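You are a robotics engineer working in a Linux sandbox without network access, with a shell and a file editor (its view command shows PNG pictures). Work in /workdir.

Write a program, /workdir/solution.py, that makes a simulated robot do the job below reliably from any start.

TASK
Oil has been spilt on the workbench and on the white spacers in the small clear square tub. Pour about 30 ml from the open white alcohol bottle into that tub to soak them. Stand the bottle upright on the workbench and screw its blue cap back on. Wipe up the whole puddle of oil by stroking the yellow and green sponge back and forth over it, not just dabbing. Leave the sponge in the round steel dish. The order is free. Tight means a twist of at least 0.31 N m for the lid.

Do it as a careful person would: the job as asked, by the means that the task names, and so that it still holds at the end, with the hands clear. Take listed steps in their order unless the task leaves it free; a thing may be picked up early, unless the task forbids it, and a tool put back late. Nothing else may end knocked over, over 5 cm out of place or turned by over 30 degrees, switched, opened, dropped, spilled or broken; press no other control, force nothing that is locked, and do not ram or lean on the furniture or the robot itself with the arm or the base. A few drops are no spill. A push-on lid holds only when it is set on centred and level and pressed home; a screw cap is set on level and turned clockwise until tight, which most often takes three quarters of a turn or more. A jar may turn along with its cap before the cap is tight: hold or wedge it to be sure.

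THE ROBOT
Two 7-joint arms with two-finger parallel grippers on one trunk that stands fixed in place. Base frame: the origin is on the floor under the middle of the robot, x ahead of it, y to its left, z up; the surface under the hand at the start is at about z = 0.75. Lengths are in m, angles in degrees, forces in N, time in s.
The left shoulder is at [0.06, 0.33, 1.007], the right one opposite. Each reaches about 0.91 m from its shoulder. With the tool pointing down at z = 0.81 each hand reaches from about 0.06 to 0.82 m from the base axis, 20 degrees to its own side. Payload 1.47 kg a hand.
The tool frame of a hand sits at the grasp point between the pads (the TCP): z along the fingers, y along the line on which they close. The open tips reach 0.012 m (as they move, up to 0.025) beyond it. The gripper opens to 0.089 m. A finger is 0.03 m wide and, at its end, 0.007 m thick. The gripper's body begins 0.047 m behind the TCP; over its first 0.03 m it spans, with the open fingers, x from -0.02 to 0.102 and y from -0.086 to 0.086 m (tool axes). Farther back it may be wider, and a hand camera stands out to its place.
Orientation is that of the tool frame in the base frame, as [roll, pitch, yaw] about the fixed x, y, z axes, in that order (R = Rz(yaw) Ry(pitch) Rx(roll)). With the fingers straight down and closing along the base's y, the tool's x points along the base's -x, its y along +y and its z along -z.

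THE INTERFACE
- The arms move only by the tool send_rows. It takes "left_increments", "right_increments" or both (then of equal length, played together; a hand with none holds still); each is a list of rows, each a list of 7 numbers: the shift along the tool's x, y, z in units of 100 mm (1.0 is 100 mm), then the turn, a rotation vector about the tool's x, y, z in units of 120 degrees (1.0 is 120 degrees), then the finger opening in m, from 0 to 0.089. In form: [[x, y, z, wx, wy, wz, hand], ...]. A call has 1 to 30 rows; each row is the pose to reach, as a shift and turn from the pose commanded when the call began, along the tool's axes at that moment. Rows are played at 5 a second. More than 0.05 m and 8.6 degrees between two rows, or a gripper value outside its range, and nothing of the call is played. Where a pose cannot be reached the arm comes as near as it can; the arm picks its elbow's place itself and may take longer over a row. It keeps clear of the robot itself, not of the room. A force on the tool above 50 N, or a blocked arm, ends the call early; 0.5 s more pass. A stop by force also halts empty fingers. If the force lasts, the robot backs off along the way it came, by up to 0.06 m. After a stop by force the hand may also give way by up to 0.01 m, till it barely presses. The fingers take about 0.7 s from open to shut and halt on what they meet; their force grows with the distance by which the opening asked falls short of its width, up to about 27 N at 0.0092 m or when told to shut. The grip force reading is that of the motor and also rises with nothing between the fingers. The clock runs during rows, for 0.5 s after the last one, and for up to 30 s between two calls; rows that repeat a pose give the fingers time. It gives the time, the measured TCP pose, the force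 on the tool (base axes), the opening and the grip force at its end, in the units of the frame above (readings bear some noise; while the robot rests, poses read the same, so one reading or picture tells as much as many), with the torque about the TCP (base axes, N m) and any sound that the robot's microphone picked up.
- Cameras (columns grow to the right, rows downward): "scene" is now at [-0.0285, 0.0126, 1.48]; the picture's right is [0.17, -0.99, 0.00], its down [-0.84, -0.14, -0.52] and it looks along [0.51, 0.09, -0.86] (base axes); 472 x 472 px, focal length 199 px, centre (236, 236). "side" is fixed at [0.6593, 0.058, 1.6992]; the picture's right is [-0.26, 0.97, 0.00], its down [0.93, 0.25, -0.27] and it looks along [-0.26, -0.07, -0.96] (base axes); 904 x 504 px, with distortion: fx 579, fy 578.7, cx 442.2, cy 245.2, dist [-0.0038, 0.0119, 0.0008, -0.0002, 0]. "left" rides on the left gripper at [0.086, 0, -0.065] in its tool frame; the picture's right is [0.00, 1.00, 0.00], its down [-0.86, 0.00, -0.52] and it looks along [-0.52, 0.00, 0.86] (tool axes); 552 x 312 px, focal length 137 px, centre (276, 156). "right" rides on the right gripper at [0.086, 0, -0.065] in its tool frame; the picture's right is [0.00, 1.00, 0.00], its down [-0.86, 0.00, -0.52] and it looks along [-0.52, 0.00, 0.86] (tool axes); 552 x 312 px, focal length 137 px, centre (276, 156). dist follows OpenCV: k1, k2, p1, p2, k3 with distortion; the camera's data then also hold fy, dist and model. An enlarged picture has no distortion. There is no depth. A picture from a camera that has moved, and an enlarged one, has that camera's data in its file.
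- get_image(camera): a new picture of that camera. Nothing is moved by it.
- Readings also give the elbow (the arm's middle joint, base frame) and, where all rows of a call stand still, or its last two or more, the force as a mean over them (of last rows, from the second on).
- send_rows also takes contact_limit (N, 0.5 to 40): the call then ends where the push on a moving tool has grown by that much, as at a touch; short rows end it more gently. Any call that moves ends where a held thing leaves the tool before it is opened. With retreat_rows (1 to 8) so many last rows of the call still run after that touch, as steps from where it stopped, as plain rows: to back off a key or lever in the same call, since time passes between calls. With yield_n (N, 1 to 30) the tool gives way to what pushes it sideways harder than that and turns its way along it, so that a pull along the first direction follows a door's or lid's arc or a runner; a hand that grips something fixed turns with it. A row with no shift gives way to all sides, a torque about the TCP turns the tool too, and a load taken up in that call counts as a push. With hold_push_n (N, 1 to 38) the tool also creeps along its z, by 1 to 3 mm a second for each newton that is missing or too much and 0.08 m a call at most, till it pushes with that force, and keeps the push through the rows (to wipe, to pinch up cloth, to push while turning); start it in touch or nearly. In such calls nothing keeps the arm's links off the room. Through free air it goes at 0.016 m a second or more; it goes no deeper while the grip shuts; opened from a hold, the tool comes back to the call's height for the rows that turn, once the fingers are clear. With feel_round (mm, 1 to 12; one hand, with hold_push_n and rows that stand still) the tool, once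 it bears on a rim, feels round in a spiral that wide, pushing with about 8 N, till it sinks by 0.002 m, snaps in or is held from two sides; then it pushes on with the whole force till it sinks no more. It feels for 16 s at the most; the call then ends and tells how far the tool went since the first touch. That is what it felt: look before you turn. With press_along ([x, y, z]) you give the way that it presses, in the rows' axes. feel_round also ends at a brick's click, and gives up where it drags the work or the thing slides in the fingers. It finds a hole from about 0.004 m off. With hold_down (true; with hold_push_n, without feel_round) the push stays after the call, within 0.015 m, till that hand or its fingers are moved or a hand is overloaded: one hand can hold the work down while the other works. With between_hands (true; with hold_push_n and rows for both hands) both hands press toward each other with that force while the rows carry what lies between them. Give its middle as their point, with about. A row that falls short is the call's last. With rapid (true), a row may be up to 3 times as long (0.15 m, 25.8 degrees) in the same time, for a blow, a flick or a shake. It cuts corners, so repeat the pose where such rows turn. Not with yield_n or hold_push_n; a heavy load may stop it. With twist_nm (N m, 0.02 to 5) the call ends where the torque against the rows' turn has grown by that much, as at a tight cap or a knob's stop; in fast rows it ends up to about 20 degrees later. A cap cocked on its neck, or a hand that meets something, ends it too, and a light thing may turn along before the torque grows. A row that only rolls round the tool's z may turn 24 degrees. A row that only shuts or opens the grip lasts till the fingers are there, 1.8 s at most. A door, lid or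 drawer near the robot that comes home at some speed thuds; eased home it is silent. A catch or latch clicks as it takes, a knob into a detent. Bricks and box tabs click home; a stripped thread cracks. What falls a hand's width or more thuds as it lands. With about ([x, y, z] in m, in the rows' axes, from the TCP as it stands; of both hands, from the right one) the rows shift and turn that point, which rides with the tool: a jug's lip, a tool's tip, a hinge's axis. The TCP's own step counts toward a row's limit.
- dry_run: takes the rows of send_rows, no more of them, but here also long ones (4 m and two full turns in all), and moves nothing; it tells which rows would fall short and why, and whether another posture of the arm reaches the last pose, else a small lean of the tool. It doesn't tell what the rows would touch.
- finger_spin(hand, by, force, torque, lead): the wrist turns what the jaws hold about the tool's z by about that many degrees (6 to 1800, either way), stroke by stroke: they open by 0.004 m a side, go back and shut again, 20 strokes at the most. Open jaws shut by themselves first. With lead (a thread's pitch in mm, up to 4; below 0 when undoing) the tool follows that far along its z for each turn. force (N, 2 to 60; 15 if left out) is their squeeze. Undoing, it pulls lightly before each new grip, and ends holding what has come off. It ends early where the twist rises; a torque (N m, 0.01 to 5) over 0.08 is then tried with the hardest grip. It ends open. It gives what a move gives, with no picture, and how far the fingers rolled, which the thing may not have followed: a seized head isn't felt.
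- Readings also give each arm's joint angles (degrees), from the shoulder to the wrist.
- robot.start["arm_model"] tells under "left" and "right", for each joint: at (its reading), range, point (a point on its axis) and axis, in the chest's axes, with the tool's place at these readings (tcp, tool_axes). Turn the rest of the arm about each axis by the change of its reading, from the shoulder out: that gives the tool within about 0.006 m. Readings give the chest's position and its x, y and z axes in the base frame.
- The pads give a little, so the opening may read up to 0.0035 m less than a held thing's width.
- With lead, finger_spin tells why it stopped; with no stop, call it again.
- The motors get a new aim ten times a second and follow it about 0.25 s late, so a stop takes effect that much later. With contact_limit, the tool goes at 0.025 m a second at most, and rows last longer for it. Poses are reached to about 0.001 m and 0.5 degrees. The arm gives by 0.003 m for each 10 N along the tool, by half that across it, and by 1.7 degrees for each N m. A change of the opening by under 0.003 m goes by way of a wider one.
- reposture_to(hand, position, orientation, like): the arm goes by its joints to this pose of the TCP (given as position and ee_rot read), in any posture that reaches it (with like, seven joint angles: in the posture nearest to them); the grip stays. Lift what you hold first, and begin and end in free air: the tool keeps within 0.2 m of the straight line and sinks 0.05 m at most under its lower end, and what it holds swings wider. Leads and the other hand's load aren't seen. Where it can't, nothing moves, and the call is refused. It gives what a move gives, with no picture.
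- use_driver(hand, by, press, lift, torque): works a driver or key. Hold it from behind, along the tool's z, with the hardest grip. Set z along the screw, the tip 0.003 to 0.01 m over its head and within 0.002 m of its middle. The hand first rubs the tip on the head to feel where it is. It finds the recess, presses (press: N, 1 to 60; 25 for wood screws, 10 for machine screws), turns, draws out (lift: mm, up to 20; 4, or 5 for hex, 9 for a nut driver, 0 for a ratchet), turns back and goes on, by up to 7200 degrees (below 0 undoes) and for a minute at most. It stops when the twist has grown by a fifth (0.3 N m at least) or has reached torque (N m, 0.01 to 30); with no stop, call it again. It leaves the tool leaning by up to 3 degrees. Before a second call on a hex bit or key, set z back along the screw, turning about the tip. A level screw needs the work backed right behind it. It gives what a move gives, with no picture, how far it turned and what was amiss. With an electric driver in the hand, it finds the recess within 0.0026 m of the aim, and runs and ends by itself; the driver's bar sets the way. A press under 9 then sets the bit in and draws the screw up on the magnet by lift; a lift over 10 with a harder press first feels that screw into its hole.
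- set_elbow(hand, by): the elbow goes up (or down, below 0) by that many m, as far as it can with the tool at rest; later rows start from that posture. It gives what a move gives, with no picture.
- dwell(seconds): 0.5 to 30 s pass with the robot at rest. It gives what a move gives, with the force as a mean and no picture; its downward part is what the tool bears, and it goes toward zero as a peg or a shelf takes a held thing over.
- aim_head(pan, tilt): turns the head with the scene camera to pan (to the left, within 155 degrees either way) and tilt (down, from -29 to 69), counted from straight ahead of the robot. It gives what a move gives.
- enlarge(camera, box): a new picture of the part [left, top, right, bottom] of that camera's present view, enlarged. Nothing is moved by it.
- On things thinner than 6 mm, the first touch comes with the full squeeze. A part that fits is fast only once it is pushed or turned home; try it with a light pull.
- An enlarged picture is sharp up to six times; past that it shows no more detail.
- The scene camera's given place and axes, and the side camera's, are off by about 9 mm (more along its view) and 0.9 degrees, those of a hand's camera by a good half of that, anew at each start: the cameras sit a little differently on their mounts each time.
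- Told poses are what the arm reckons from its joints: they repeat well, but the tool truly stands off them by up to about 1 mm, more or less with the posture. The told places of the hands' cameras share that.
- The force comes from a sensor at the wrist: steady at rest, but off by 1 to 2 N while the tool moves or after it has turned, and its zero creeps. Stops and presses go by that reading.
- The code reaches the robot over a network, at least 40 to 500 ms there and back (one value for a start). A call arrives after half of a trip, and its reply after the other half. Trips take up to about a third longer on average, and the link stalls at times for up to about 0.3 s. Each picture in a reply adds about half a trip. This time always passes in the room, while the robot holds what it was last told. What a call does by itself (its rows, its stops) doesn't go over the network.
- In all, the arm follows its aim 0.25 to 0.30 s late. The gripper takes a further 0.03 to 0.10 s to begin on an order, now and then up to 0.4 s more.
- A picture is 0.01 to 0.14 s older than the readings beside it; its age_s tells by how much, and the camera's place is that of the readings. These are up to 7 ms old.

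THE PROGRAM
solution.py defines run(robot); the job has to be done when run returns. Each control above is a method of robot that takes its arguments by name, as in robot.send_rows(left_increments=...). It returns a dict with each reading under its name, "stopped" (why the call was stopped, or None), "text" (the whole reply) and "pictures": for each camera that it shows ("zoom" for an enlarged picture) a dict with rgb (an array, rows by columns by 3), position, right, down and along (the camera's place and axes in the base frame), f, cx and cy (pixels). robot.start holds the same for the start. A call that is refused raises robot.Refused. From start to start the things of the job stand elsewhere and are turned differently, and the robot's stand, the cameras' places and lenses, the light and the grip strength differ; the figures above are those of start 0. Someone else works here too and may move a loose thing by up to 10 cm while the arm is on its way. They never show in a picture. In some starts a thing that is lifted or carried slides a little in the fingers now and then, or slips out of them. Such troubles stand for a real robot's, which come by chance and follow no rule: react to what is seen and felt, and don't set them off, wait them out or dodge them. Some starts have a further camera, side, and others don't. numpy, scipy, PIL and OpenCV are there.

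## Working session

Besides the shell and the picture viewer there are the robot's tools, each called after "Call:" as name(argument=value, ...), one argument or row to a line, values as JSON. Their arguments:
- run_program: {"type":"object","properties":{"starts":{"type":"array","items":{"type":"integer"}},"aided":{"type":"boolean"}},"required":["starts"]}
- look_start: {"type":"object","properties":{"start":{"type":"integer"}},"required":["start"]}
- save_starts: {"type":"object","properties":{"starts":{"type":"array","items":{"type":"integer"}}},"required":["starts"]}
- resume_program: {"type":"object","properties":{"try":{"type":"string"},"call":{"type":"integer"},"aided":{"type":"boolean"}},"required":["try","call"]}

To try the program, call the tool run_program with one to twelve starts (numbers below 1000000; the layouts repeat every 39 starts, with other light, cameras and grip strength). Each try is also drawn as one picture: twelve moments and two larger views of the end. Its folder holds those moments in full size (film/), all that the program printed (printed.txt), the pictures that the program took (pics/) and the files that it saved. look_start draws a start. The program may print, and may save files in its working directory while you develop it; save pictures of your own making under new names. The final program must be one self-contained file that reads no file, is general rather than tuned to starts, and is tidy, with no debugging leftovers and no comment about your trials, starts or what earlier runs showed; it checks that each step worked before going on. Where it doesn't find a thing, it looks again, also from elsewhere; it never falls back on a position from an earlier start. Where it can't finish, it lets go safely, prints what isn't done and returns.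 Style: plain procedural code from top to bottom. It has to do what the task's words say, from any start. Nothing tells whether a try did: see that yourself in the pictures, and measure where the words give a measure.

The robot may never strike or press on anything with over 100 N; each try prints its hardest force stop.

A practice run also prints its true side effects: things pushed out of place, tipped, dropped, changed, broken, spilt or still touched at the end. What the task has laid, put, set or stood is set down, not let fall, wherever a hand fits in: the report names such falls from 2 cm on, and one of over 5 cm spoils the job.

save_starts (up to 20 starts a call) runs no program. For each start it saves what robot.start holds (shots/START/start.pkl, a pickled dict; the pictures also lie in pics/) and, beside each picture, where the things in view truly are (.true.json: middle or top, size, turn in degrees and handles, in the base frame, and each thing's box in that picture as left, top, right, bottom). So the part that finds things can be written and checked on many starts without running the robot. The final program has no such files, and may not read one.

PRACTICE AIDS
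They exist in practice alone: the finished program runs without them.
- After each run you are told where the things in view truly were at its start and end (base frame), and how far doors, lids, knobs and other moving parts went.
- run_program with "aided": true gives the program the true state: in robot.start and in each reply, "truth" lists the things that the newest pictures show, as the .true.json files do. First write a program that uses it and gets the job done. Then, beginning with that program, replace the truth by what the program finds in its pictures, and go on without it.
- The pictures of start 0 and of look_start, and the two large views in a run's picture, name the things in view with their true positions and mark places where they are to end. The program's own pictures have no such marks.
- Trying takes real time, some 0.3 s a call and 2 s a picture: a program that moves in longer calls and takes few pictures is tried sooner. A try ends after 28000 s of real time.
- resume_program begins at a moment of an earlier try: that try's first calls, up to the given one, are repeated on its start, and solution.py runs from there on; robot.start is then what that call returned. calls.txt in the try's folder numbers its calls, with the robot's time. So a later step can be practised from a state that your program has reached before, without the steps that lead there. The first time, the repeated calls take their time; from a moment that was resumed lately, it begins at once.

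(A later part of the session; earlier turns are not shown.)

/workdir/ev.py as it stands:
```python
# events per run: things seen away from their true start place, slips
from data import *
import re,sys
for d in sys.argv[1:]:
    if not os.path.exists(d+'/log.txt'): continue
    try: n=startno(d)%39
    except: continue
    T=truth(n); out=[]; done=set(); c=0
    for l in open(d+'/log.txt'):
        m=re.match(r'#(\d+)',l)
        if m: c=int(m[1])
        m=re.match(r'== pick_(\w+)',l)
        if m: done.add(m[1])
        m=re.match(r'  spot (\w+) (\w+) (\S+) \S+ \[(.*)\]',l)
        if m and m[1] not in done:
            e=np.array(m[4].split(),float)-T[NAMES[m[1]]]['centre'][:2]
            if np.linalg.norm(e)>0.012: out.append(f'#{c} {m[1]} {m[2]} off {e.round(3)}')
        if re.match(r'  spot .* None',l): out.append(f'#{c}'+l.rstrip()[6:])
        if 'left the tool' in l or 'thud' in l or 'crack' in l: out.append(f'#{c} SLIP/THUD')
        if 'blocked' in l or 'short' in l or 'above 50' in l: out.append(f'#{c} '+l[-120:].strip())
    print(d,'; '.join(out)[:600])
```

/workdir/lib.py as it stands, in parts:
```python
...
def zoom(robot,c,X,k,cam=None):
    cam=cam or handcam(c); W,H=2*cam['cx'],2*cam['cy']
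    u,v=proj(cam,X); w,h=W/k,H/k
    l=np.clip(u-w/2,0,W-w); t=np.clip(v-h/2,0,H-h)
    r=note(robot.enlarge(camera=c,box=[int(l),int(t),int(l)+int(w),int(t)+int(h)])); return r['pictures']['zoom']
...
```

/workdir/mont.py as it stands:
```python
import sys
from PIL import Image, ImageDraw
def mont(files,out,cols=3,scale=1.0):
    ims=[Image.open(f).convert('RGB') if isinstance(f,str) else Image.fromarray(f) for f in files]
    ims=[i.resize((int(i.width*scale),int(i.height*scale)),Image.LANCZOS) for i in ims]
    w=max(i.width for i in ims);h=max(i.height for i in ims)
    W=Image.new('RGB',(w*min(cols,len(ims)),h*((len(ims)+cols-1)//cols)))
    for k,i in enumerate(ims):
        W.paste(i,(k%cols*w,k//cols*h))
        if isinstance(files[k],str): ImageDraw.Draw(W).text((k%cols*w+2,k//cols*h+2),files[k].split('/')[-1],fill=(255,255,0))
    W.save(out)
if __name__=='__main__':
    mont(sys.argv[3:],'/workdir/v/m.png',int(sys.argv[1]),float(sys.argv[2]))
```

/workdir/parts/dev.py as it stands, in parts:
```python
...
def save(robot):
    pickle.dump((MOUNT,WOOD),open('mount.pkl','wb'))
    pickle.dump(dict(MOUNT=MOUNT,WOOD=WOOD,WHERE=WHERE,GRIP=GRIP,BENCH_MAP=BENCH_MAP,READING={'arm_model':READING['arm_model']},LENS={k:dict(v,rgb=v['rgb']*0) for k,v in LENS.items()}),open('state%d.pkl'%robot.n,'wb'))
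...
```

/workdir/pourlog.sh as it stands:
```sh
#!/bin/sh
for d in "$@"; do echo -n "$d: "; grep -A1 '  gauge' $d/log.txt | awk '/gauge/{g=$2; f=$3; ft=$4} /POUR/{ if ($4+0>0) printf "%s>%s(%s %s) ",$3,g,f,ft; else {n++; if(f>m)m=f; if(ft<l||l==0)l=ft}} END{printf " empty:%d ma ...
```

Call:
run_program(
  starts=[136,216,296,453,532,806,1197,1978,3929,7830,39037,195007],
)

```text
start 136: the program ran to its end; ended at 332 s after 140 calls; force stops 0; side effects: none; picture: runs/026_start136/film.png
truly, at the start (base frame, m): alcohol bottle middle [0.617, 0.131, 0.824], turned 101.0 degrees; small tub middle [0.567, 0.351, 0.771], turned -15.0 degrees; workbench top [0.82, -0.15, 0.75], turned -90.0 degrees; sponge middle [0.476, -0.242, 0.766]; steel parts dish middle [0.67, -0.399, 0.765], turned -12.0 degrees; lid middle [0.51, 0.04, 0.758], turned -90.0 degrees; nylon spacer middle [0.568, 0.353, 0.76], turned -15.0 degrees; checker button middle [0.732, 0.272, 0.768], slid to -0.0 (shut 0.0, open 0.002); bench scale tare button middle [0.724, 0.08, 0.769], slid to -0.0 (shut 0.0, open 0.002); pack checker middle [0.766, 0.272, 0.769], turned -90.0 degrees
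truly, at the end (base frame, m): alcohol bottle middle [0.535, 0.212, 0.824], turned 106.0 degrees; small tub middle [0.567, 0.351, 0.771], turned -15.0 degrees; workbench top [0.82, -0.15, 0.75], turned -90.0 degrees; sponge middle [0.663, -0.397, 0.787]; steel parts dish middle [0.668, -0.406, 0.765], turned -25.0 degrees; lid middle [0.535, 0.212, 0.894], turned 31.0 degrees; nylon spacer middle [0.567, 0.353, 0.76], turned -15.0 degrees; checker button middle [0.732, 0.272, 0.768], slid to -0.0 (shut 0.0, open 0.002); wire offcut middle [0.735, -0.31, 0.751], turned -69.0 degrees; bench scale tare button middle [0.724, 0.08, 0.769], slid to -0.0 (shut 0.0, open 0.002); pack checker middle [0.766, 0.272, 0.769], turned -90.0 degrees; green motor driver board middle [0.8, -0.305, 0.775], turned -90.0 degrees; charger switch middle [0.792, 0.363, 0.772], slid to 0.0 (shut 0.0, open 0.01); sprung jaw of the board holder middle [0.8, -0.343, 0.769], slid to 0.0038 (shut 0.0, open 0.014); board holder middle [0.8, -0.305, 0.763], turned -90.0 degrees
truly, parts that move: checker button slides from 0 (shut) to 2 (open) mm: -0 at the start, -0 to -0 on the way, -0 at the end; bench scale tare button slides from 0 (shut) to 2 (open) mm: -0 at the start, -0 to -0 on the way, -0 at the end; sprung jaw of the board holder slides from 0 (shut) to 14 (open) mm: 3.8 at the start, 3.8 to 3.8 on the way, 3.8 at the end; rotary tool switch slides from 0 (shut) to 10 (open) mm: 0 at the start, 0 to 0 on the way, 0 at the end; charger switch slides from 0 (shut) to 10 (open) mm: 0 at the start, 0 to 0 on the way, 0 at the end; top drawer unit drawer slides from 0 (shut) to 455 (open) mm: 0 at the start, 0 to 0 on the way, 0 at the end

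start 216: the program ran to its end; ended at 318 s after 140 calls; force stops 0; side effects: none; picture: runs/026_start216/film.png
truly, at the start (base frame, m): alcohol bottle middle [0.48, 0.1, 0.824], turned -90.0 degrees; small tub middle [0.48, 0.22, 0.771], turned -90.0 degrees; workbench top [0.72, -0.15, 0.75], turned -90.0 degrees; sponge middle [0.46, -0.2, 0.766]; steel parts dish middle [0.59, -0.17, 0.765], turned -90.0 degrees; nylon spacer middle [0.468, 0.208, 0.76], turned -90.0 degrees; nylon spacer middle [0.468, 0.232, 0.76], turned -90.0 degrees; nylon spacer middle [0.482, 0.22, 0.76], turned -90.0 degrees; lid middle [0.41, 0.04, 0.758], turned -90.0 degrees; bench scale tare button middle [0.624, 0.08, 0.769], slid to -0.0 (shut 0.0, open 0.002); pack checker middle [0.666, 0.272, 0.769], turned -90.0 degrees; wire offcut middle [0.664, -0.226, 0.751], turned -33.0 degrees; wire offcut middle [0.635, -0.31, 0.751], turned -69.0 degrees; bench scale middle [0.71, 0.135, 0.759], turned -90.0 degrees; green motor driver board middle [0.7, -0.305, 0.775], turned -90.0 degrees; board holder middle [0.7, -0.305, 0.763], turned -90.0 degrees
truly, at the end (base frame, m): alcohol bottle middle [0.496, 0.369, 0.824], turned -55.0 degrees; small tub middle [0.48, 0.22, 0.771], turned -90.0 degrees; workbench top [0.72, -0.15, 0.75], turned -90.0 degrees; sponge middle [0.587, -0.163, 0.787]; steel parts dish middle [0.59, -0.17, 0.765], turned -90.0 degrees; lid middle [0.496, 0.369, 0.894], turned 54.0 degrees; nylon spacer middle [0.482, 0.22, 0.76], turned -90.0 degrees; nylon spacer middle [0.468, 0.232, 0.76], turned -90.0 degrees; nylon spacer middle [0.468, 0.208, 0.76], turned -90.0 degrees; checker button middle [0.632, 0.272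, 0.768], slid to -0.0 (shut 0.0, open 0.002); pack checker middle [0.666, 0.272, 0.769], turned -90.0 degrees; wire offcut middle [0.635, -0.31, 0.751], turned -69.0 degrees; wire offcut middle [0.664, -0.226, 0.751], turned -33.0 degrees; green motor driver board middle [0.7, -0.305, 0.775], turned -90.0 degrees; bench scale tare button middle [0.624, 0.08, 0.769], slid to -0.0 (shut 0.0, open 0.002); charger switch middle [0.692, 0.363, 0.772], slid to 0.0 (shut 0.0, open 0.01)
truly, parts that move: bench scale tare button slides from 0 (shut) to 2 (open) mm: -0 at the start, -0 to -0 on the way, -0 at the end; sprung jaw of the board holder slides from 0 (shut) to 14 (open) mm: 3.8 at the start, 3.8 to 3.8 on the way, 3.8 at the end; checker button slides from 0 (shut) to 2 (open) mm: -0 at the start, -0 to -0 on the way, -0 at the end; charger switch slides from 0 (shut) to 10 (open) mm: 0 at the start, 0 to 0 on the way, 0 at the end; top drawer unit drawer slides from 0 (shut) to 455 (open) mm: 0 at the start, 0 to 0 on the way, 0 at the end

start 296: the program ran to its end; ended at 314 s after 140 calls; force stops 0; side effects: none; picture: runs/026_start296/film.png
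truly, at the start (base frame, m): alcohol bottle middle [0.459, 0.155, 0.824], turned 167.0 degrees; small tub middle [0.447, 0.376, 0.771], turned 3.0 degrees; workbench top [0.72, -0.15, 0.75], turned -90.0 degrees; sponge middle [0.382, -0.365, 0.766]; steel parts dish middle [0.524, -0.224, 0.765], turned -146.0 degrees; lid middle [0.41, 0.04, 0.758], turned -90.0 degrees; checker button middle [0.632, 0.272, 0.768], slid to -0.0 (shut 0.0, open 0.002); pack checker middle [0.666, 0.272, 0.769], turned -90.0 degrees; bench scale tare button middle [0.624, 0.08, 0.769], slid to -0.0 (shut 0.0, open 0.002)
truly, at the end (base frame, m): alcohol bottle middle [0.53, 0.211, 0.824], turned 170.0 degrees; small tub middle [0.447, 0.376, 0.771], turned 3.0 degrees; workbench top [0.72, -0.15, 0.75], turned -90.0 degrees; sponge middle [0.521, -0.217, 0.786]; steel parts dish middle [0.524, -0.224, 0.765], turned -146.0 degrees; lid middle [0.53, 0.211, 0.894], turned 34.0 degrees; checker button middle [0.632, 0.272, 0.768], slid to -0.0 (shut 0.0, open 0.002); pack checker middle [0.666, 0.272, 0.769], turned -90.0 degrees; wire offcut middle [0.664, -0.226, 0.751], turned -33.0 degrees; green motor driver board middle [0.7, -0.305, 0.775], turned -90.0 degrees; bench scale tare button middle [0.624, 0.08, 0.769], slid to -0.0 (shut 0.0, open 0.002); charger switch middle [0.692, 0.363, 0.772], slid to 0.0 (shut 0.0, open 0.01); sprung jaw of the board holder middle [0.7, -0.343, 0.769], slid to 0.0038 (shut 0.0, open 0.014); board holder middle [0.7, -0.305, 0.763], turned -90.0 degrees; bench scale middle [0.71, 0.135, 0.759], turned -90.0 degrees; soldering iron middle [0.821, -0.17, 0.792], turned -90.0 degrees
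truly, parts that move: checker button slides from 0 (shut) to 2 (open) mm: -0 at the start, -0 to -0 on the way, -0 at the end; bench scale tare button slides from 0 (shut) to 2 (open) mm: -0 at the start, -0 to -0 on the way, -0 at the end; sprung jaw of the board holder slides from 0 (shut) to 14 (open) mm: 3.8 at the start, 3.8 to 3.8 on the way, 3.8 at the end; rotary tool switch slides from 0 (shut) to 10 (open) mm: 0 at the start, 0 to 0 on the way, 0 at the end; charger switch slides from 0 (shut) to 10 (open) mm: 0 at the start, 0 to 0 on the way, 0 at the end; top drawer unit drawer slides from 0 (shut) to 455 (open) mm: 0 at the start, 0 to 0 on the way, 0 at the end; sanding drum turns from 0 (shut) to 360 (open) degrees: -0 at the start, -0 to -0 on the way, -0 at the end

start 453: the program ran to its end; ended at 380 s after 151 calls; force stops 0; side effects: none; picture: runs/026_start453/film.png
truly, at the start (base frame, m): alcohol bottle middle [0.487, 0.266, 0.824], turned -51.0 degrees; small tub middle [0.536, 0.396, 0.771], turned -21.0 degrees; workbench top [0.82, -0.2, 0.75], turned -90.0 degrees; sponge middle [0.499, -0.222, 0.766]; steel parts dish middle [0.674, -0.124, 0.765], turned 75.0 degrees; lid middle [0.51, -0.01, 0.758], turned -90.0 degrees; nylon spacer middle [0.521, 0.389, 0.76], turned -21.0 degrees; nylon spacer middle [0.543, 0.381, 0.76], turned -21.0 degrees; nylon spacer middle [0.537, 0.398, 0.76], turned -21.0 degrees; bench scale tare button middle [0.724, 0.03, 0.769], slid to -0.0 (shut 0.0, open 0.002)
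truly, at the end (base frame, m): alcohol bottle middle [0.531, 0.215, 0.824], turned -61.0 degrees; small tub middle [0.536, 0.396, 0.771], turned -20.0 degrees; workbench top [0.82, -0.2, 0.75], turned -90.0 degrees; sponge middle [0.675, -0.122, 0.78]; steel parts dish middle [0.674, -0.123, 0.765], turned 75.0 degrees; lid middle [0.531, 0.215, 0.894], turned 35.0 degrees; nylon spacer middle [0.543, 0.381, 0.76], turned -20.0 degrees; nylon spacer middle [0.521, 0.389, 0.76], turned -20.0 degrees; nylon spacer middle [0.536, 0.398, 0.76], turned -21.0 degrees; checker button middle [0.732, 0.222, 0.768], slid to -0.0 (shut 0.0, open 0.002); pack checker middle [0.766, 0.222, 0.769], turned -90.0 degrees; charger switch middle [0.792, 0.313, 0.772], slid to 0.0 (shut 0.0, open 0.01); bench scale tare button middle [0.724, 0.03, 0.769], slid to -0.0 (shut 0.0, open 0.002); green motor driver board middle [0.8, -0.355, 0.775], turned -90.0 degrees
truly, parts that move: bench scale tare button slides from 0 (shut) to 2 (open) mm: -0 at the start, -0 to -0 on the way, -0 at the end; sprung jaw of the board holder slides from 0 (shut) to 14 (open) mm: 3.8 at the start, 3.8 to 3.8 on the way, 3.8 at the end; checker button slides from 0 (shut) to 2 (open) mm: -0 at the start, -0 to -0 on the way, -0 at the end; charger switch slides from 0 (shut) to 10 (open) mm: 0 at the start, 0 to 0 on the way, 0 at the end; top drawer unit drawer slides from 0 (shut) to 455 (open) mm: 0 at the start, 0 to 0 on the way, 0 at the end; heat dial turns from 0 (shut) to 180 (open) degrees: 0 at the start, 0 to 0 on the way, 0 at the end

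start 532: the program ran to its end; ended at 334 s after 142 calls; force stops 0; side effects: none; picture: runs/026_start532/film.png
truly, at the start (base frame, m): alcohol bottle middle [0.413, 0.341, 0.824], turned 80.0 degrees; small tub middle [0.515, 0.372, 0.771], turned 151.0 degrees; workbench top [0.72, -0.05, 0.75], turned -90.0 degrees; sponge middle [0.38, -0.15, 0.766]; steel parts dish middle [0.523, -0.237, 0.765], turned -88.0 degrees; nylon spacer middle [0.514, 0.37, 0.76], turned 151.0 degrees; nylon spacer middle [0.511, 0.388, 0.76], turned 151.0 degrees; nylon spacer middle [0.531, 0.376, 0.76], turned 151.0 degrees; lid middle [0.41, 0.14, 0.758], turned -90.0 degrees; checker button middle [0.632, 0.372, 0.768], slid to -0.0 (shut 0.0, open 0.002); bench scale tare button middle [0.624, 0.18, 0.769], slid to -0.0 (shut 0.0, open 0.002); pack checker middle [0.666, 0.372, 0.769], turned -90.0 degrees
truly, at the end (base frame, m): alcohol bottle middle [0.52, 0.224, 0.824], turned 48.0 degrees; small tub middle [0.515, 0.372, 0.771], turned 151.0 degrees; workbench top [0.72, -0.05, 0.75], turned -90.0 degrees; sponge middle [0.52, -0.229, 0.787]; steel parts dish middle [0.523, -0.237, 0.765], turned -88.0 degrees; lid middle [0.52, 0.224, 0.894], turned 34.0 degrees; bench scale tare button middle [0.624, 0.18, 0.769], slid to -0.0 (shut 0.0, open 0.002); nylon spacer middle [0.514, 0.37, 0.76], turned 151.0 degrees; wire offcut middle [0.635, -0.21, 0.751], turned -69.0 degrees; nylon spacer middle [0.532, 0.377, 0.76], turned 151.0 degrees; green motor driver board middle [0.7, -0.205, 0.775], turned -90.0 degrees; nylon spacer middle [0.511, 0.388, 0.76], turned 151.0 degrees; checker button middle [0.632, 0.372, 0.768], slid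 to -0.0 (shut 0.0, open 0.002); sprung jaw of the board holder middle [0.7, -0.243, 0.769], slid to 0.0038 (shut 0.0, open 0.014); bench scale middle [0.71, 0.235, 0.759], turned -90.0 degrees; board holder middle [0.7, -0.205, 0.763], turned -90.0 degrees
truly, parts that move: checker button slides from 0 (shut) to 2 (open) mm: -0 at the start, -0 to -0 on the way, -0 at the end; bench scale tare button slides from 0 (shut) to 2 (open) mm: -0 at the start, -0 to -0 on the way, -0 at the end; sprung jaw of the board holder slides from 0 (shut) to 14 (open) mm: 3.8 at the start, 3.8 to 3.8 on the way, 3.8 at the end; rotary tool switch slides from 0 (shut) to 10 (open) mm: 0 at the start, 0 to 0 on the way, 0 at the end; charger switch slides from 0 (shut) to 10 (open) mm: 0 at the start, 0 to 0 on the way, 0 at the end; top drawer unit drawer slides from 0 (shut) to 455 (open) mm: 0 at the start, 0 to 0 on the way, 0 at the end

start 806: the program ran to its end; ended at 328 s after 144 calls; force stops 0; side effects: none; picture: runs/026_start806/film.png
truly, at the start (base frame, m): alcohol bottle middle [0.536, 0.165, 0.824], turned -79.0 degrees; small tub middle [0.666, 0.325, 0.771], turned 61.0 degrees; workbench top [0.87, -0.15, 0.75], turned -90.0 degrees; sponge middle [0.611, -0.27, 0.766]; steel parts dish middle [0.738, -0.143, 0.765], turned -158.0 degrees; lid middle [0.56, 0.04, 0.758], turned -90.0 degrees; nylon spacer middle [0.671, 0.309, 0.76], turned 61.0 degrees; nylon spacer middle [0.664, 0.326, 0.76], turned 61.0 degrees; nylon spacer middle [0.682, 0.33, 0.76], turned 61.0 degrees
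truly, at the end (base frame, m): alcohol bottle middle [0.576, 0.189, 0.824], turned -74.0 degrees; small tub middle [0.666, 0.325, 0.771], turned 61.0 degrees; workbench top [0.87, -0.15, 0.75], turned -90.0 degrees; sponge middle [0.739, -0.139, 0.787]; steel parts dish middle [0.738, -0.143, 0.765], turned -158.0 degrees; lid middle [0.576, 0.189, 0.894], turned 101.0 degrees; nylon spacer middle [0.671, 0.309, 0.76], turned 61.0 degrees; nylon spacer middle [0.664, 0.326, 0.76], turned 61.0 degrees; nylon spacer middle [0.682, 0.33, 0.76], turned 61.0 degrees; checker button middle [0.782, 0.272, 0.768], slid to -0.0 (shut 0.0, open 0.002); bench scale tare button middle [0.774, 0.08, 0.769], slid to -0.0 (shut 0.0, open 0.002); pack checker middle [0.816, 0.272, 0.769], turned -90.0 degrees
truly, parts that move: sprung jaw of the board holder slides from 0 (shut) to 14 (open) mm: 3.8 at the start, 3.8 to 3.8 on the way, 3.8 at the end; rotary tool switch slides from 0 (shut) to 10 (open) mm: 0 at the start, 0 to 0 on the way, 0 at the end; checker button slides from 0 (shut) to 2 (open) mm: -0 at the start, -0 to -0 on the way, -0 at the end; bench scale tare button slides from 0 (shut) to 2 (open) mm: -0 at the start, -0 to -0 on the way, -0 at the end; charger switch slides from 0 (shut) to 10 (open) mm: 0 at the start, 0 to 0 on the way, 0 at the end; top drawer unit drawer slides from 0 (shut) to 455 (open) mm: 0 at the start, 0 to 0 on the way, 0 at the end; heat dial turns from 0 (shut) to 180 (open) degrees: 0 at the start, 0 to 0 on the way, 0 at the end; brass wool slides from 0 (shut) to 10 (open) mm: -0 at the start, -0 to -0 on the way, -0 at the end

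start 1197: the program ran to its end; ended at 316 s after 140 calls; force stops 0; side effects: none; picture: runs/026_start1197/film.png
truly, at the start (base frame, m): alcohol bottle middle [0.447, 0.121, 0.824], turned -57.0 degrees; small tub middle [0.535, 0.247, 0.771], turned 85.0 degrees; workbench top [0.72, -0.15, 0.75], turned -90.0 degrees; sponge middle [0.455, -0.405, 0.766]; steel parts dish middle [0.559, -0.139, 0.765], turned 85.0 degrees; nylon spacer middle [0.533, 0.247, 0.76], turned 85.0 degrees; nylon spacer middle [0.546, 0.234, 0.76], turned 85.0 degrees; nylon spacer middle [0.548, 0.258, 0.76], turned 85.0 degrees; lid middle [0.41, 0.04, 0.758], turned -90.0 degrees; checker button middle [0.632, 0.272, 0.768], slid to -0.0 (shut 0.0, open 0.002); bench scale tare button middle [0.624, 0.08, 0.769], slid to -0.0 (shut 0.0, open 0.002); pack checker middle [0.666, 0.272, 0.769], turned -90.0 degrees; bench scale middle [0.71, 0.135, 0.759], turned -90.0 degrees; iron cord middle [0.717, -0.06, 0.757]; green motor driver board middle [0.7, -0.305, 0.775], turned -90.0 degrees; board holder middle [0.7, -0.305, 0.763], turned -90.0 degrees
truly, at the end (base frame, m): alcohol bottle middle [0.543, 0.129, 0.824], turned -48.0 degrees; small tub middle [0.535, 0.247, 0.771], turned 85.0 degrees; workbench top [0.72, -0.15, 0.75], turned -90.0 degrees; sponge middle [0.561, -0.136, 0.78]; steel parts dish middle [0.559, -0.138, 0.765], turned 85.0 degrees; lid middle [0.543, 0.129, 0.894], turned 27.0 degrees; nylon spacer middle [0.532, 0.247, 0.76], turned 85.0 degrees; nylon spacer middle [0.546, 0.234, 0.76], turned 85.0 degrees; nylon spacer middle [0.549, 0.258, 0.76], turned 85.0 degrees; checker button middle [0.632, 0.272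, 0.768], slid to -0.0 (shut 0.0, open 0.002); pack checker middle [0.666, 0.272, 0.769], turned -90.0 degrees; green motor driver board middle [0.7, -0.305, 0.775], turned -90.0 degrees; bench scale tare button middle [0.624, 0.08, 0.769], slid to -0.0 (shut 0.0, open 0.002); charger switch middle [0.692, 0.363, 0.772], slid to 0.0 (shut 0.0, open 0.01); sprung jaw of the board holder middle [0.7, -0.343, 0.769], slid to 0.0038 (shut 0.0, open 0.014); board holder middle [0.7, -0.305, 0.763], turned -90.0 degrees
truly, parts that move: checker button slides from 0 (shut) to 2 (open) mm: -0 at the start, -0 to -0 on the way, -0 at the end; bench scale tare button slides from 0 (shut) to 2 (open) mm: -0 at the start, -0 to -0 on the way, -0 at the end; sprung jaw of the board holder slides from 0 (shut) to 14 (open) mm: 3.8 at the start, 3.8 to 3.8 on the way, 3.8 at the end; charger switch slides from 0 (shut) to 10 (open) mm: 0 at the start, 0 to 0 on the way, 0 at the end; top drawer unit drawer slides from 0 (shut) to 455 (open) mm: 0 at the start, 0 to 0 on the way, 0 at the end; rotary tool switch slides from 0 (shut) to 10 (open) mm: 0 at the start, 0 to 0 on the way, 0 at the end; sanding drum turns from 0 (shut) to 360 (open) degrees: -0 at the start, -0 to -0 on the way, -0 at the end; heat dial turns from 0 (shut) to 180 (open) degrees: 0 at the start, 0 to 0 on the way, 0 at the end

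start 1978: the program ran to its end; ended at 384 s after 141 calls; force stops 0; side effects: none; picture: runs/026_start1978/film.png
truly, at the start (base frame, m): alcohol bottle middle [0.626, 0.066, 0.824], turned -166.0 degrees; small tub middle [0.608, 0.385, 0.771], turned 46.0 degrees; workbench top [0.77, -0.05, 0.75], turned -90.0 degrees; sponge middle [0.479, -0.164, 0.766]; steel parts dish middle [0.64, -0.07, 0.765], turned -90.0 degrees; lid middle [0.46, 0.14, 0.758], turned -90.0 degrees
truly, at the end (base frame, m): alcohol bottle middle [0.531, 0.247, 0.824], turned -153.0 degrees; small tub middle [0.608, 0.385, 0.771], turned 46.0 degrees; workbench top [0.77, -0.05, 0.75], turned -90.0 degrees; sponge middle [0.641, -0.067, 0.781]; steel parts dish middle [0.64, -0.069, 0.765], turned -89.0 degrees; lid middle [0.531, 0.247, 0.894], turned -107.0 degrees; bench scale tare button middle [0.674, 0.18, 0.769], slid to -0.0 (shut 0.0, open 0.002); nylon spacer middle [0.608, 0.368, 0.76], turned 46.0 degrees; nylon spacer middle [0.607, 0.386, 0.76], turned 46.0 degrees; nylon spacer middle [0.625, 0.385, 0.76], turned 46.0 degrees; wire offcut middle [0.685, -0.21, 0.751], turned -69.0 degrees; checker button middle [0.682, 0.372, 0.768], slid to -0.0 (shut 0.0, open 0.002); rotary tool switch middle [0.716, -0.393, 0.79], slid to 0.0 (shut 0.0, open 0.01); green motor driver board middle [0.75, -0.205, 0.775], turned -90.0 degrees; sprung jaw of the board holder middle [0.75, -0.243, 0.769], slid to 0.0038 (shut 0.0, open 0.014); bench scale middle [0.76, 0.235, 0.759], turned -90.0 degrees
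truly, parts that move: rotary tool switch slides from 0 (shut) to 10 (open) mm: 0 at the start, 0 to 0 on the way, 0 at the end; sprung jaw of the board holder slides from 0 (shut) to 14 (open) mm: 3.8 at the start, 3.8 to 3.8 on the way, 3.8 at the end; brass insert slides from 0 (shut) to 6 (open) mm: 0 at the start, 0 to 0 on the way, 0 at the end; bench scale tare button slides from 0 (shut) to 2 (open) mm: -0 at the start, -0 to -0 on the way, -0 at the end; checker button slides from 0 (shut) to 2 (open) mm: -0 at the start, -0 to -0 on the way, -0 at the end; heat dial turns from 0 (shut) to 180 (open) degrees: 0 at the start, 0 to 0 on the way, 0 at the end; charger switch slides from 0 (shut) to 10 (open) mm: 0 at the start, 0 to 0 on the way, 0 at the end; top drawer unit drawer slides from 0 (shut) to 455 (open) mm: 0 at the start, 0 to 0 on the way, 0 at the end

start 3929: the program ran to its end; ended at 345 s after 140 calls; force stops 0; side effects: none; picture: runs/026_start3929/film.png
truly, at the start (base frame, m): alcohol bottle middle [0.537, 0.129, 0.824], turned -42.0 degrees; small tub middle [0.517, 0.308, 0.771], turned 44.0 degrees; workbench top [0.72, -0.2, 0.75], turned -90.0 degrees; sponge middle [0.443, -0.24, 0.766]; steel parts dish middle [0.5, -0.379, 0.765], turned 93.0 degrees; nylon spacer middle [0.517, 0.291, 0.76], turned 44.0 degrees; nylon spacer middle [0.516, 0.309, 0.76], turned 44.0 degrees; nylon spacer middle [0.534, 0.308, 0.76], turned 44.0 degrees; lid middle [0.41, -0.01, 0.758], turned -90.0 degrees; checker button middle [0.632, 0.222, 0.768], slid to -0.0 (shut 0.0, open 0.002); bench scale tare button middle [0.624, 0.03, 0.769], slid to -0.0 (shut 0.0, open 0.002); pack checker middle [0.666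, 0.222, 0.769], turned -90.0 degrees; charger switch middle [0.692, 0.313, 0.772], slid to 0.0 (shut 0.0, open 0.01); bench scale middle [0.71, 0.085, 0.759], turned -90.0 degrees; pack charger middle [0.711, 0.35, 0.769], turned -90.0 degrees
truly, at the end (base frame, m): alcohol bottle middle [0.523, 0.176, 0.824], turned -44.0 degrees; small tub middle [0.517, 0.308, 0.771], turned 44.0 degrees; workbench top [0.72, -0.2, 0.75], turned -90.0 degrees; sponge middle [0.501, -0.377, 0.78]; steel parts dish middle [0.5, -0.378, 0.765], turned 93.0 degrees; lid middle [0.523, 0.176, 0.894], turned 36.0 degrees; nylon spacer middle [0.517, 0.291, 0.76], turned 44.0 degrees; nylon spacer middle [0.534, 0.308, 0.76], turned 45.0 degrees; nylon spacer middle [0.516, 0.309, 0.76], turned 44.0 degrees; checker button middle [0.632, 0.222, 0.768], slid to -0.0 (shut 0.0, open 0.002); pack checker middle [0.666, 0.222, 0.769], turned -90.0 degrees; charger switch middle [0.692, 0.313, 0.772], slid to 0.0 (shut 0.0, open 0.01); wire offcut middle [0.664, -0.276, 0.751], turned -33.0 degrees; wire offcut middle [0.635, -0.36, 0.751], turned -69.0 degrees; green motor driver board middle [0.7, -0.355, 0.775], turned -90.0 degrees; board holder middle [0.7, -0.355, 0.763], turned -90.0 degrees
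truly, parts that move: checker button slides from 0 (shut) to 2 (open) mm: -0 at the start, -0 to -0 on the way, -0 at the end; bench scale tare button slides from 0 (shut) to 2 (open) mm: -0 at the start, -0 to -0 on the way, -0 at the end; charger switch slides from 0 (shut) to 10 (open) mm: 0 at the start, 0 to 0 on the way, 0 at the end; sprung jaw of the board holder slides from 0 (shut) to 14 (open) mm: 3.8 at the start, 3.8 to 3.8 on the way, 3.8 at the end; top drawer unit drawer slides from 0 (shut) to 455 (open) mm: 0 at the start, 0 to 0 on the way, 0 at the end; rotary tool switch slides from 0 (shut) to 10 (open) mm: 0 at the start, 0 to 0 on the way, 0 at the end

start 7830: the program ran to its end; ended at 336 s after 143 calls; force stops 0; side effects: none; picture: runs/026_start7830/film.png
truly, at the start (base frame, m): alcohol bottle middle [0.48, 0.15, 0.824], turned -90.0 degrees; small tub middle [0.48, 0.27, 0.771], turned -90.0 degrees; workbench top [0.72, -0.1, 0.75], turned -90.0 degrees; sponge middle [0.46, -0.15, 0.766]; steel parts dish middle [0.59, -0.12, 0.765], turned -90.0 degrees; nylon spacer middle [0.468, 0.258, 0.76], turned -90.0 degrees; nylon spacer middle [0.468, 0.282, 0.76], turned -90.0 degrees; nylon spacer middle [0.482, 0.27, 0.76], turned -90.0 degrees; lid middle [0.41, 0.09, 0.758], turned -90.0 degrees; bench scale tare button middle [0.624, 0.13, 0.769], slid to -0.0 (shut 0.0, open 0.002); checker button middle [0.632, 0.322, 0.768], slid to -0.0 (shut 0.0, open 0.002); pack checker middle [0.666, 0.322, 0.769], turned -90.0 degrees
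truly, at the end (base frame, m): alcohol bottle middle [0.531, 0.163, 0.824], turned -86.0 degrees; small tub middle [0.48, 0.27, 0.771], turned -90.0 degrees; workbench top [0.72, -0.1, 0.75], turned -90.0 degrees; sponge middle [0.597, -0.114, 0.793]; steel parts dish middle [0.59, -0.12, 0.765], turned -90.0 degrees; lid middle [0.531, 0.163, 0.894], turned 27.0 degrees; nylon spacer middle [0.482, 0.27, 0.76], turned -90.0 degrees; nylon spacer middle [0.468, 0.258, 0.76], turned -90.0 degrees; nylon spacer middle [0.468, 0.282, 0.76], turned -90.0 degrees; checker button middle [0.632, 0.322, 0.768], slid to -0.0 (shut 0.0, open 0.002); bench scale tare button middle [0.624, 0.13, 0.769], slid to -0.0 (shut 0.0, open 0.002); green motor driver board middle [0.7, -0.255, 0.775], turned -90.0 degrees; sprung jaw of the board holder middle [0.7, -0.293, 0.769], slid to 0.0038 (shut 0.0, open 0.014); pack checker middle [0.666, 0.322, 0.769], turned -90.0 degrees; board holder middle [0.7, -0.255, 0.763], turned -90.0 degrees; bench scale middle [0.71, 0.185, 0.759], turned -90.0 degrees
truly, parts that move: bench scale tare button slides from 0 (shut) to 2 (open) mm: -0 at the start, -0 to -0 on the way, -0 at the end; checker button slides from 0 (shut) to 2 (open) mm: -0 at the start, -0 to -0 on the way, -0 at the end; sprung jaw of the board holder slides from 0 (shut) to 14 (open) mm: 3.8 at the start, 3.8 to 3.8 on the way, 3.8 at the end; rotary tool switch slides from 0 (shut) to 10 (open) mm: 0 at the start, 0 to 0 on the way, 0 at the end; top drawer unit drawer slides from 0 (shut) to 455 (open) mm: 0 at the start, 0 to 0 on the way, 0 at the end; brass wool slides from 0 (shut) to 10 (open) mm: -0 at the start, -0 to -0 on the way, -0 at the end; heat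 dial turns from 0 (shut) to 180 (open) degrees: 0 at the start, 0 to 0 on the way, 0 at the end

start 39037: the program ran to its end; ended at 335 s after 144 calls; force stops 0; side effects: none; picture: runs/026_start39037/film.png
truly, at the start (base frame, m): alcohol bottle middle [0.63, 0.1, 0.824], turned -90.0 degrees; small tub middle [0.63, 0.22, 0.771], turned -90.0 degrees; workbench top [0.87, -0.15, 0.75], turned -90.0 degrees; sponge middle [0.61, -0.2, 0.766]; steel parts dish middle [0.74, -0.17, 0.765], turned -90.0 degrees; nylon spacer middle [0.618, 0.232, 0.76], turned -90.0 degrees; nylon spacer middle [0.618, 0.208, 0.76], turned -90.0 degrees; nylon spacer middle [0.632, 0.22, 0.76], turned -90.0 degrees; lid middle [0.56, 0.04, 0.758], turned -90.0 degrees
truly, at the end (base frame, m): alcohol bottle middle [0.559, 0.322, 0.824], turned -67.0 degrees; small tub middle [0.63, 0.22, 0.771], turned -90.0 degrees; workbench top [0.87, -0.15, 0.75], turned -90.0 degrees; sponge middle [0.741, -0.167, 0.783]; steel parts dish middle [0.74, -0.169, 0.765], turned -90.0 degrees; lid middle [0.559, 0.322, 0.894], turned 42.0 degrees; nylon spacer middle [0.618, 0.232, 0.76], turned -90.0 degrees; nylon spacer middle [0.618, 0.208, 0.76], turned -90.0 degrees; nylon spacer middle [0.632, 0.22, 0.76], turned -90.0 degrees; checker button middle [0.782, 0.272, 0.768], slid to -0.0 (shut 0.0, open 0.002); wire offcut middle [0.785, -0.31, 0.751], turned -69.0 degrees; bench scale tare button middle [0.774, 0.08, 0.769], slid to -0.0 (shut 0.0, open 0.002); pack checker middle [0.816, 0.272, 0.769], turned -90.0 degrees
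truly, parts that move: sprung jaw of the board holder slides from 0 (shut) to 14 (open) mm: 3.8 at the start, 3.8 to 3.8 on the way, 3.8 at the end; rotary tool switch slides from 0 (shut) to 10 (open) mm: 0 at the start, 0 to 0 on the way, 0 at the end; checker button slides from 0 (shut) to 2 (open) mm: -0 at the start, -0 to -0 on the way, -0 at the end; bench scale tare button slides from 0 (shut) to 2 (open) mm: -0 at the start, -0 to -0 on the way, -0 at the end; charger switch slides from 0 (shut) to 10 (open) mm: 0 at the start, 0 to 0 on the way, 0 at the end; top drawer unit drawer slides from 0 (shut) to 455 (open) mm: 0 at the start, 0 to 0 on the way, 0 at the end

start 195007: the program ran to its end; ended at 349 s after 139 calls; force stops 0; side effects: none; picture: runs/026_start195007/film.png
truly, at the start (base frame, m): alcohol bottle middle [0.58, 0.2, 0.824], turned -90.0 degrees; small tub middle [0.58, 0.32, 0.771], turned -90.0 degrees; workbench top [0.82, -0.05, 0.75], turned -90.0 degrees; sponge middle [0.56, -0.1, 0.766]; steel parts dish middle [0.69, -0.07, 0.765], turned -90.0 degrees; nylon spacer middle [0.568, 0.332, 0.76], turned -90.0 degrees; nylon spacer middle [0.582, 0.32, 0.76], turned -90.0 degrees; nylon spacer middle [0.568, 0.308, 0.76], turned -90.0 degrees; pack checker middle [0.766, 0.372, 0.769], turned -90.0 degrees; lid middle [0.51, 0.14, 0.758], turned -90.0 degrees; pack charger middle [0.811, 0.5, 0.769], turned -90.0 degrees; bench scale tare button middle [0.724, 0.18, 0.769], slid to -0.0 (shut 0.0, open 0.002)
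truly, at the end (base frame, m): alcohol bottle middle [0.496, 0.26, 0.824], turned -85.0 degrees; small tub middle [0.58, 0.32, 0.771], turned -90.0 degrees; workbench top [0.82, -0.05, 0.75], turned -90.0 degrees; sponge middle [0.691, -0.067, 0.782]; steel parts dish middle [0.69, -0.07, 0.765], turned -90.0 degrees; lid middle [0.496, 0.26, 0.894], turned -120.0 degrees; nylon spacer middle [0.568, 0.308, 0.76], turned -90.0 degrees; nylon spacer middle [0.582, 0.32, 0.76], turned -90.0 degrees; nylon spacer middle [0.568, 0.332, 0.76], turned -90.0 degrees; bench scale tare button middle [0.724, 0.18, 0.769], slid to -0.0 (shut 0.0, open 0.002); wire offcut middle [0.735, -0.21, 0.751], turned -69.0 degrees; checker button middle [0.732, 0.372, 0.768], slid to -0.0 (shut 0.0, open 0.002); rotary tool switch middle [0.766, -0.393, 0.79], slid to 0.0 (shut 0.0, open 0.01); green motor driver board middle [0.8, -0.205, 0.775], turned -90.0 degrees; sprung jaw of the board holder middle [0.8, -0.243, 0.769], slid to 0.0038 (shut 0.0, open 0.014); wire offcut middle [0.764, -0.126, 0.751], turned -33.0 degrees
truly, parts that move: bench scale tare button slides from 0 (shut) to 2 (open) mm: -0 at the start, -0 to -0 on the way, -0 at the end; rotary tool switch slides from 0 (shut) to 10 (open) mm: 0 at the start, 0 to 0 on the way, 0 at the end; sprung jaw of the board holder slides from 0 (shut) to 14 (open) mm: 3.8 at the start, 3.8 to 3.8 on the way, 3.8 at the end; checker button slides from 0 (shut) to 2 (open) mm: -0 at the start, -0 to -0 on the way, -0 at the end; top drawer unit drawer slides from 0 (shut) to 455 (open) mm: 0 at the start, 0 to 0 on the way, 0 at the end
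```

```bash
cd /workdir; ./pourlog.sh runs/026* | sed 's/([^)]*)//g'; for d in runs/026*; do echo $d $(grep -h 'INDISH\|TWIST' $d/log.txt); done; python3 ev.py runs/026* | grep '#'; python3 - <<'E'
import glob,os
fs=[sorted(glob.glob(d+'/pics/*zoom.png'))[-1] for d in sorted(glob.glob('runs/026*'))]
os.system('python3 mont.py 4 0.6 '+' '.join(fs))
E
```

```text
runs/026_start1197: 85.6>19.5 86.8>32.0  empty:8 max 0.012 foot 0.125
runs/026_start136: 85.6>20.9 86.7>30.6  empty:8 max 0.012 foot 0.126
runs/026_start195007: 84.4>12.5 85.6>22.3 86.4>31.0  empty:7 max 0.014 foot 0.126
runs/026_start1978: 85.6>15.7 86.8>26.8 86.7>32.0  empty:8 max 0.008 foot 0.133
runs/026_start216: 85.6>19.8 86.8>29.2  empty:8 max 0.010 foot 0.125
runs/026_start296: 85.6>18.4 86.8>29.6  empty:8 max 0.012 foot 0.127
runs/026_start39037: 88.0>29.6  empty:10 max 0.014 foot 0.128
runs/026_start3929: 85.6>20.2 86.8>28.5  empty:8 max 0.014 foot 0.126
runs/026_start453: 85.6>20.2 86.8>29.2  empty:8 max 0.009 foot 0.126
runs/026_start532: 85.6>15.7 86.8>25.1 87.1>30.6  empty:8 max 0.011 foot 0.120
runs/026_start7830: 85.6>17.1 86.8>26.5 86.8>32.4  empty:8 max 0.011 foot 0.123
runs/026_start806: 86.8>16.7 88.0>25.8 88.2>29.6  empty:9 max 0.013 foot 0.113
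runs/026_start1197 TWIST 0.56 turns 0.71 INDISH 0.70 1.00
runs/026_start136 TWIST 0.55 turns 0.72 INDISH 0.61 1.00
runs/026_start195007 TWIST 0.54 turns 0.73 INDISH 0.60 1.00
runs/026_start1978 TWIST 0.50 turns 0.72 INDISH 0.57 1.00
runs/026_start216 TWIST 0.57 turns 0.73 INDISH 0.62 1.00
runs/026_start296 TWIST 0.54 turns 0.73 INDISH 0.63 1.00
runs/026_start39037 TWIST 0.48 turns 0.72 INDISH 0.65 1.00
runs/026_start3929 TWIST 0.49 turns 0.71 INDISH 0.70 1.00
runs/026_start453 TWIST 0.48 turns 0.72 INDISH 0.68 1.00
runs/026_start532 TWIST 0.46 turns 0.71 INDISH 0.60 1.00
runs/026_start7830 TWIST 0.55 turns 0.72 INDISH 0.47 1.00
runs/026_start806 TWIST 0.48 turns 0.71 INDISH 0.52 1.00
```

View /workdir/v/m.png

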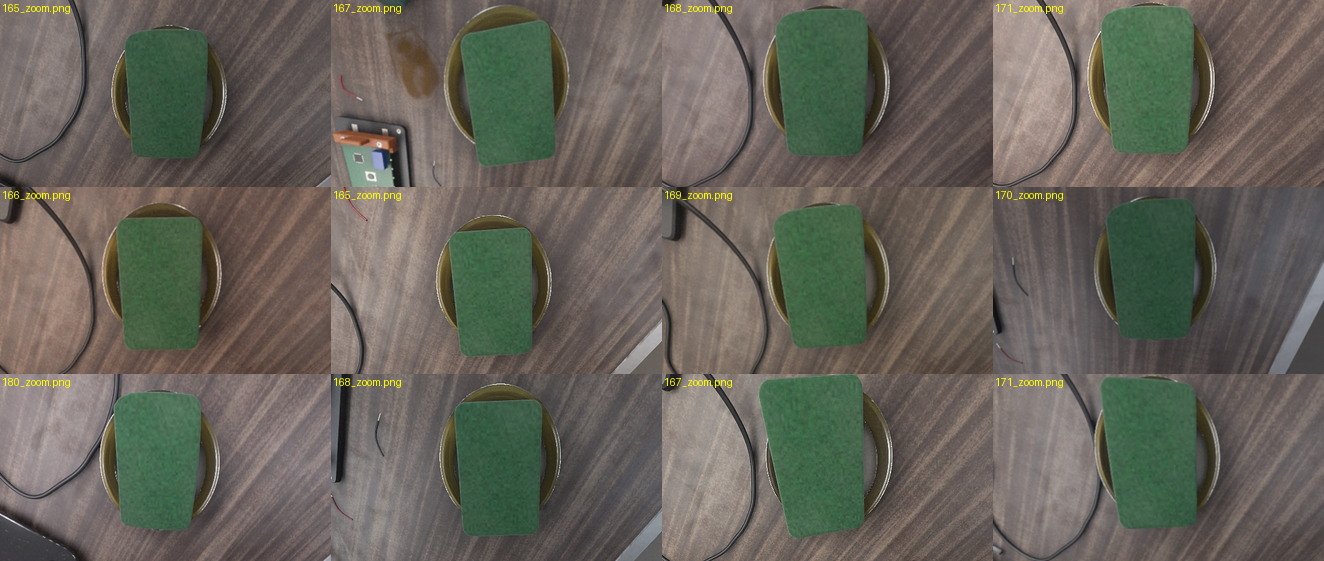

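```bash
cd /workdir && ls runs/026_start216/pics | grep png | tail -12 | tr '\n' ' '; tail -16 runs/026_start216/log.txt | grep '^#' | sed 's/, / /g; s/send_ //; s/ q .*//' | cut -c1-150;  python3 - <<'E'
import glob,os
fs=[f for n in (216,7830,453) for f in sorted(glob.glob(f'runs/026_start{n}/pics/*right.png'))[-11:-2:1]]
from PIL import Image
ims=[Image.open(f).crop((176,90,376,312)) for f in fs]
W=Image.new('RGB',(200*9,222*3))
for i,m in enumerate(ims): W.paste(m,(200*(i%9),222*(i//9)))
W.save('v/m.png')
E
```

```text
063_zoom.png 082_zoom.png 090_zoom.png 095_zoom.png 098_zoom.png 115_zoom.png 121_zoom.png 148_zoom.png 149_zoom.png 150_zoom.png 154_zoom.png 166_zoom.png #128  t 293.4 R [0.5893 -0.1707 0.839] [180 0 -58] F [-0.2 0.1 -0.2] Mz -0.01 w 46.7 5.2
#129  t 294.9 R [0.5893 -0.1707 0.8396] [180 0 -58] F [-0.2 0.0 0.0] Mz -0.01 w 30.7 9.7
#130  t 301.5 R [0.5904 -0.1656 0.7995] [-180 -11 -58] F [-1.6 0.7 8.1] Mz -0.01 w 31.7 12.0
#131  t 304.5 R [0.5927 -0.1675 0.7945] [-179 0 -58] F [-0.6 -0.7 12.4] Mz 0.01 w 32.0 13.4
#132  t 306.9 R [0.5939 -0.1666 0.7983] [-179 0 -58] F [0.2 0.2 0.1] Mz 0.0 w 71.0 0.1
#133  t 308.1 R [0.5861 -0.1725 0.8379] [179 0 -58] F [0.2 0.1 0.0] Mz -0.01 w 71.0 0.0
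#134  t 309.6 R [0.5861 -0.1725 0.838] [179 0 -58] F [-0.1 -0.1 0.0] Mz -0.02 w 30.1 0.0
#135 {'contact_limit': 10} t 311.9 R [0.591 -0.1705 0.8136] [180 0 -58] F [-0.6 -0.1 6.1] Mz 0.01 w 30.1 0.3
#136  t 313.1 R [0.5876 -0.17 0.8662] [180 0 -58] F [0.0 -0.1 -0.1] Mz 0.0 w 30.1 0.0
#137  t 314.6 R [0.5421 -0.0971 0.9102] [180 0 -58] F [0.1 0.0 -0.2] Mz 0.01 w 89.0 0.1
#138 enlarge {'camera': 'right' 'box': [160 7 391 138]}
#139  t 316.2 R [0.5419 -0.0974 1.0003] [180 0 -58] F [-0.1 0.3 -0.2] Mz 0.0 w 89.0 0.0
#140 repos  t 318.4 R [0.53 -0.24 1.1001] [-180 -10 0] F [0.4 0.4 0.8] Mz -0.01 w 89.0 0.0
```

View /workdir/v/m.png

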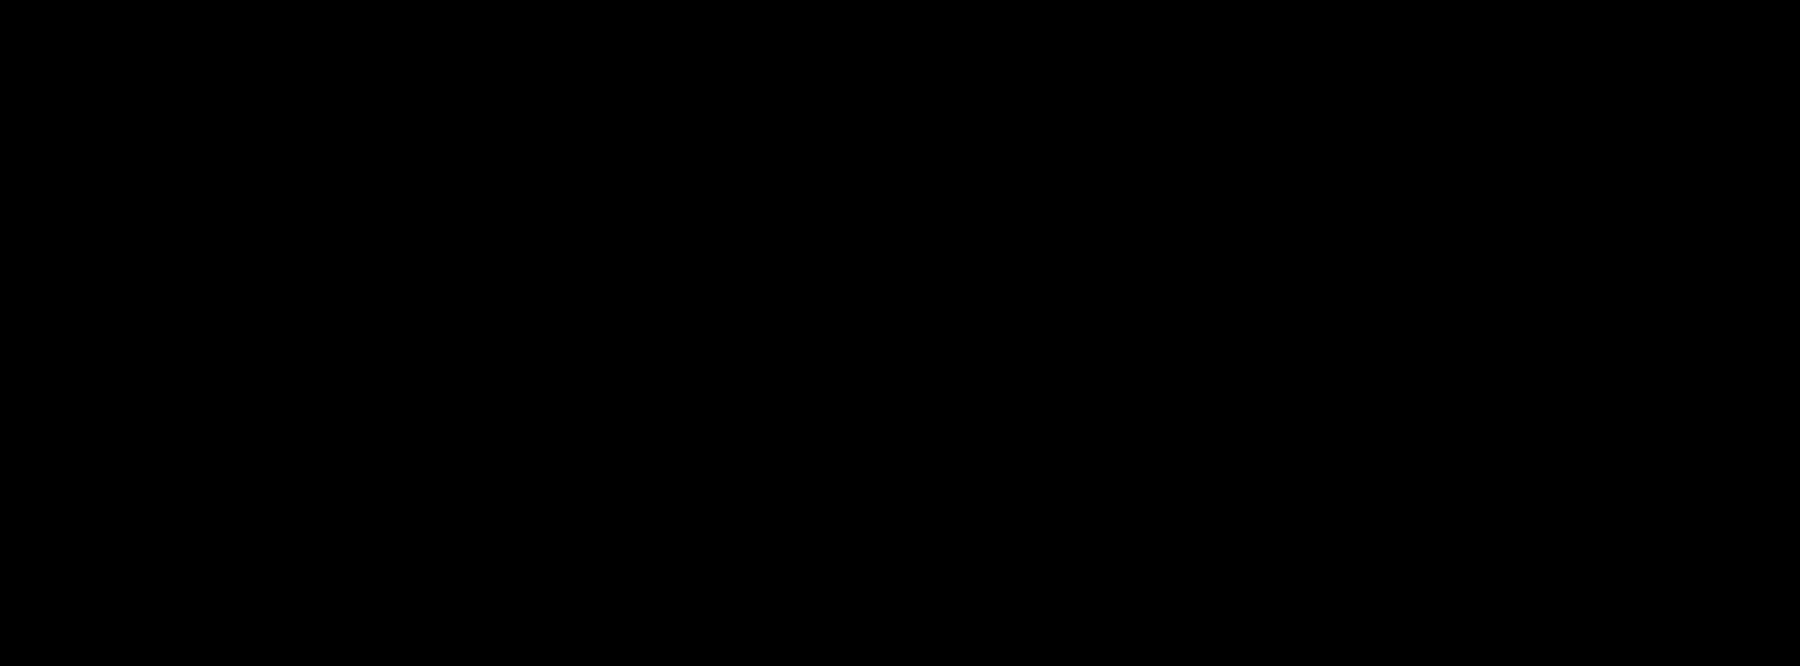

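```bash
cd /workdir && for d in runs/026*; do echo -n "$d "; grep -B1 'spot dish right 0.02' $d/log.txt | head -1; done | cut -c10-; python3 - <<'E'
import glob,os
fs=[sorted(glob.glob(d+'/pics/*zoom.png'))[-2] for d in sorted(glob.glob('runs/026*'))]
os.system('python3 mont.py 4 0.5 '+' '.join(fs))
E
```

```text
start1197 #127 enlarge {'camera': 'right', 'box': [119, 0, 432, 177]}
start136 #127 enlarge {'camera': 'right', 'box': [119, 0, 432, 177]}
start195007 #126 enlarge {'camera': 'right', 'box': [116, 0, 430, 177]}
start1978 #128 enlarge {'camera': 'right', 'box': [119, 0, 431, 176]}
start216 #127 enlarge {'camera': 'right', 'box': [121, 0, 432, 176]}
start296 #127 enlarge {'camera': 'right', 'box': [120, 0, 430, 175]}
start39037 #131 enlarge {'camera': 'right', 'box': [99, 0, 415, 178]}
start3929 #127 enlarge {'camera': 'right', 'box': [119, 0, 432, 177]}
start453 #138 enlarge {'camera': 'right', 'box': [121, 0, 430, 175]}
start532 #129 enlarge {'camera': 'right', 'box': [119, 0, 432, 177]}
start7830 #130 enlarge {'camera': 'right', 'box': [117, 0, 433, 179]}
start806 #131 enlarge {'camera': 'right', 'box': [95, 0, 411, 179]}
```

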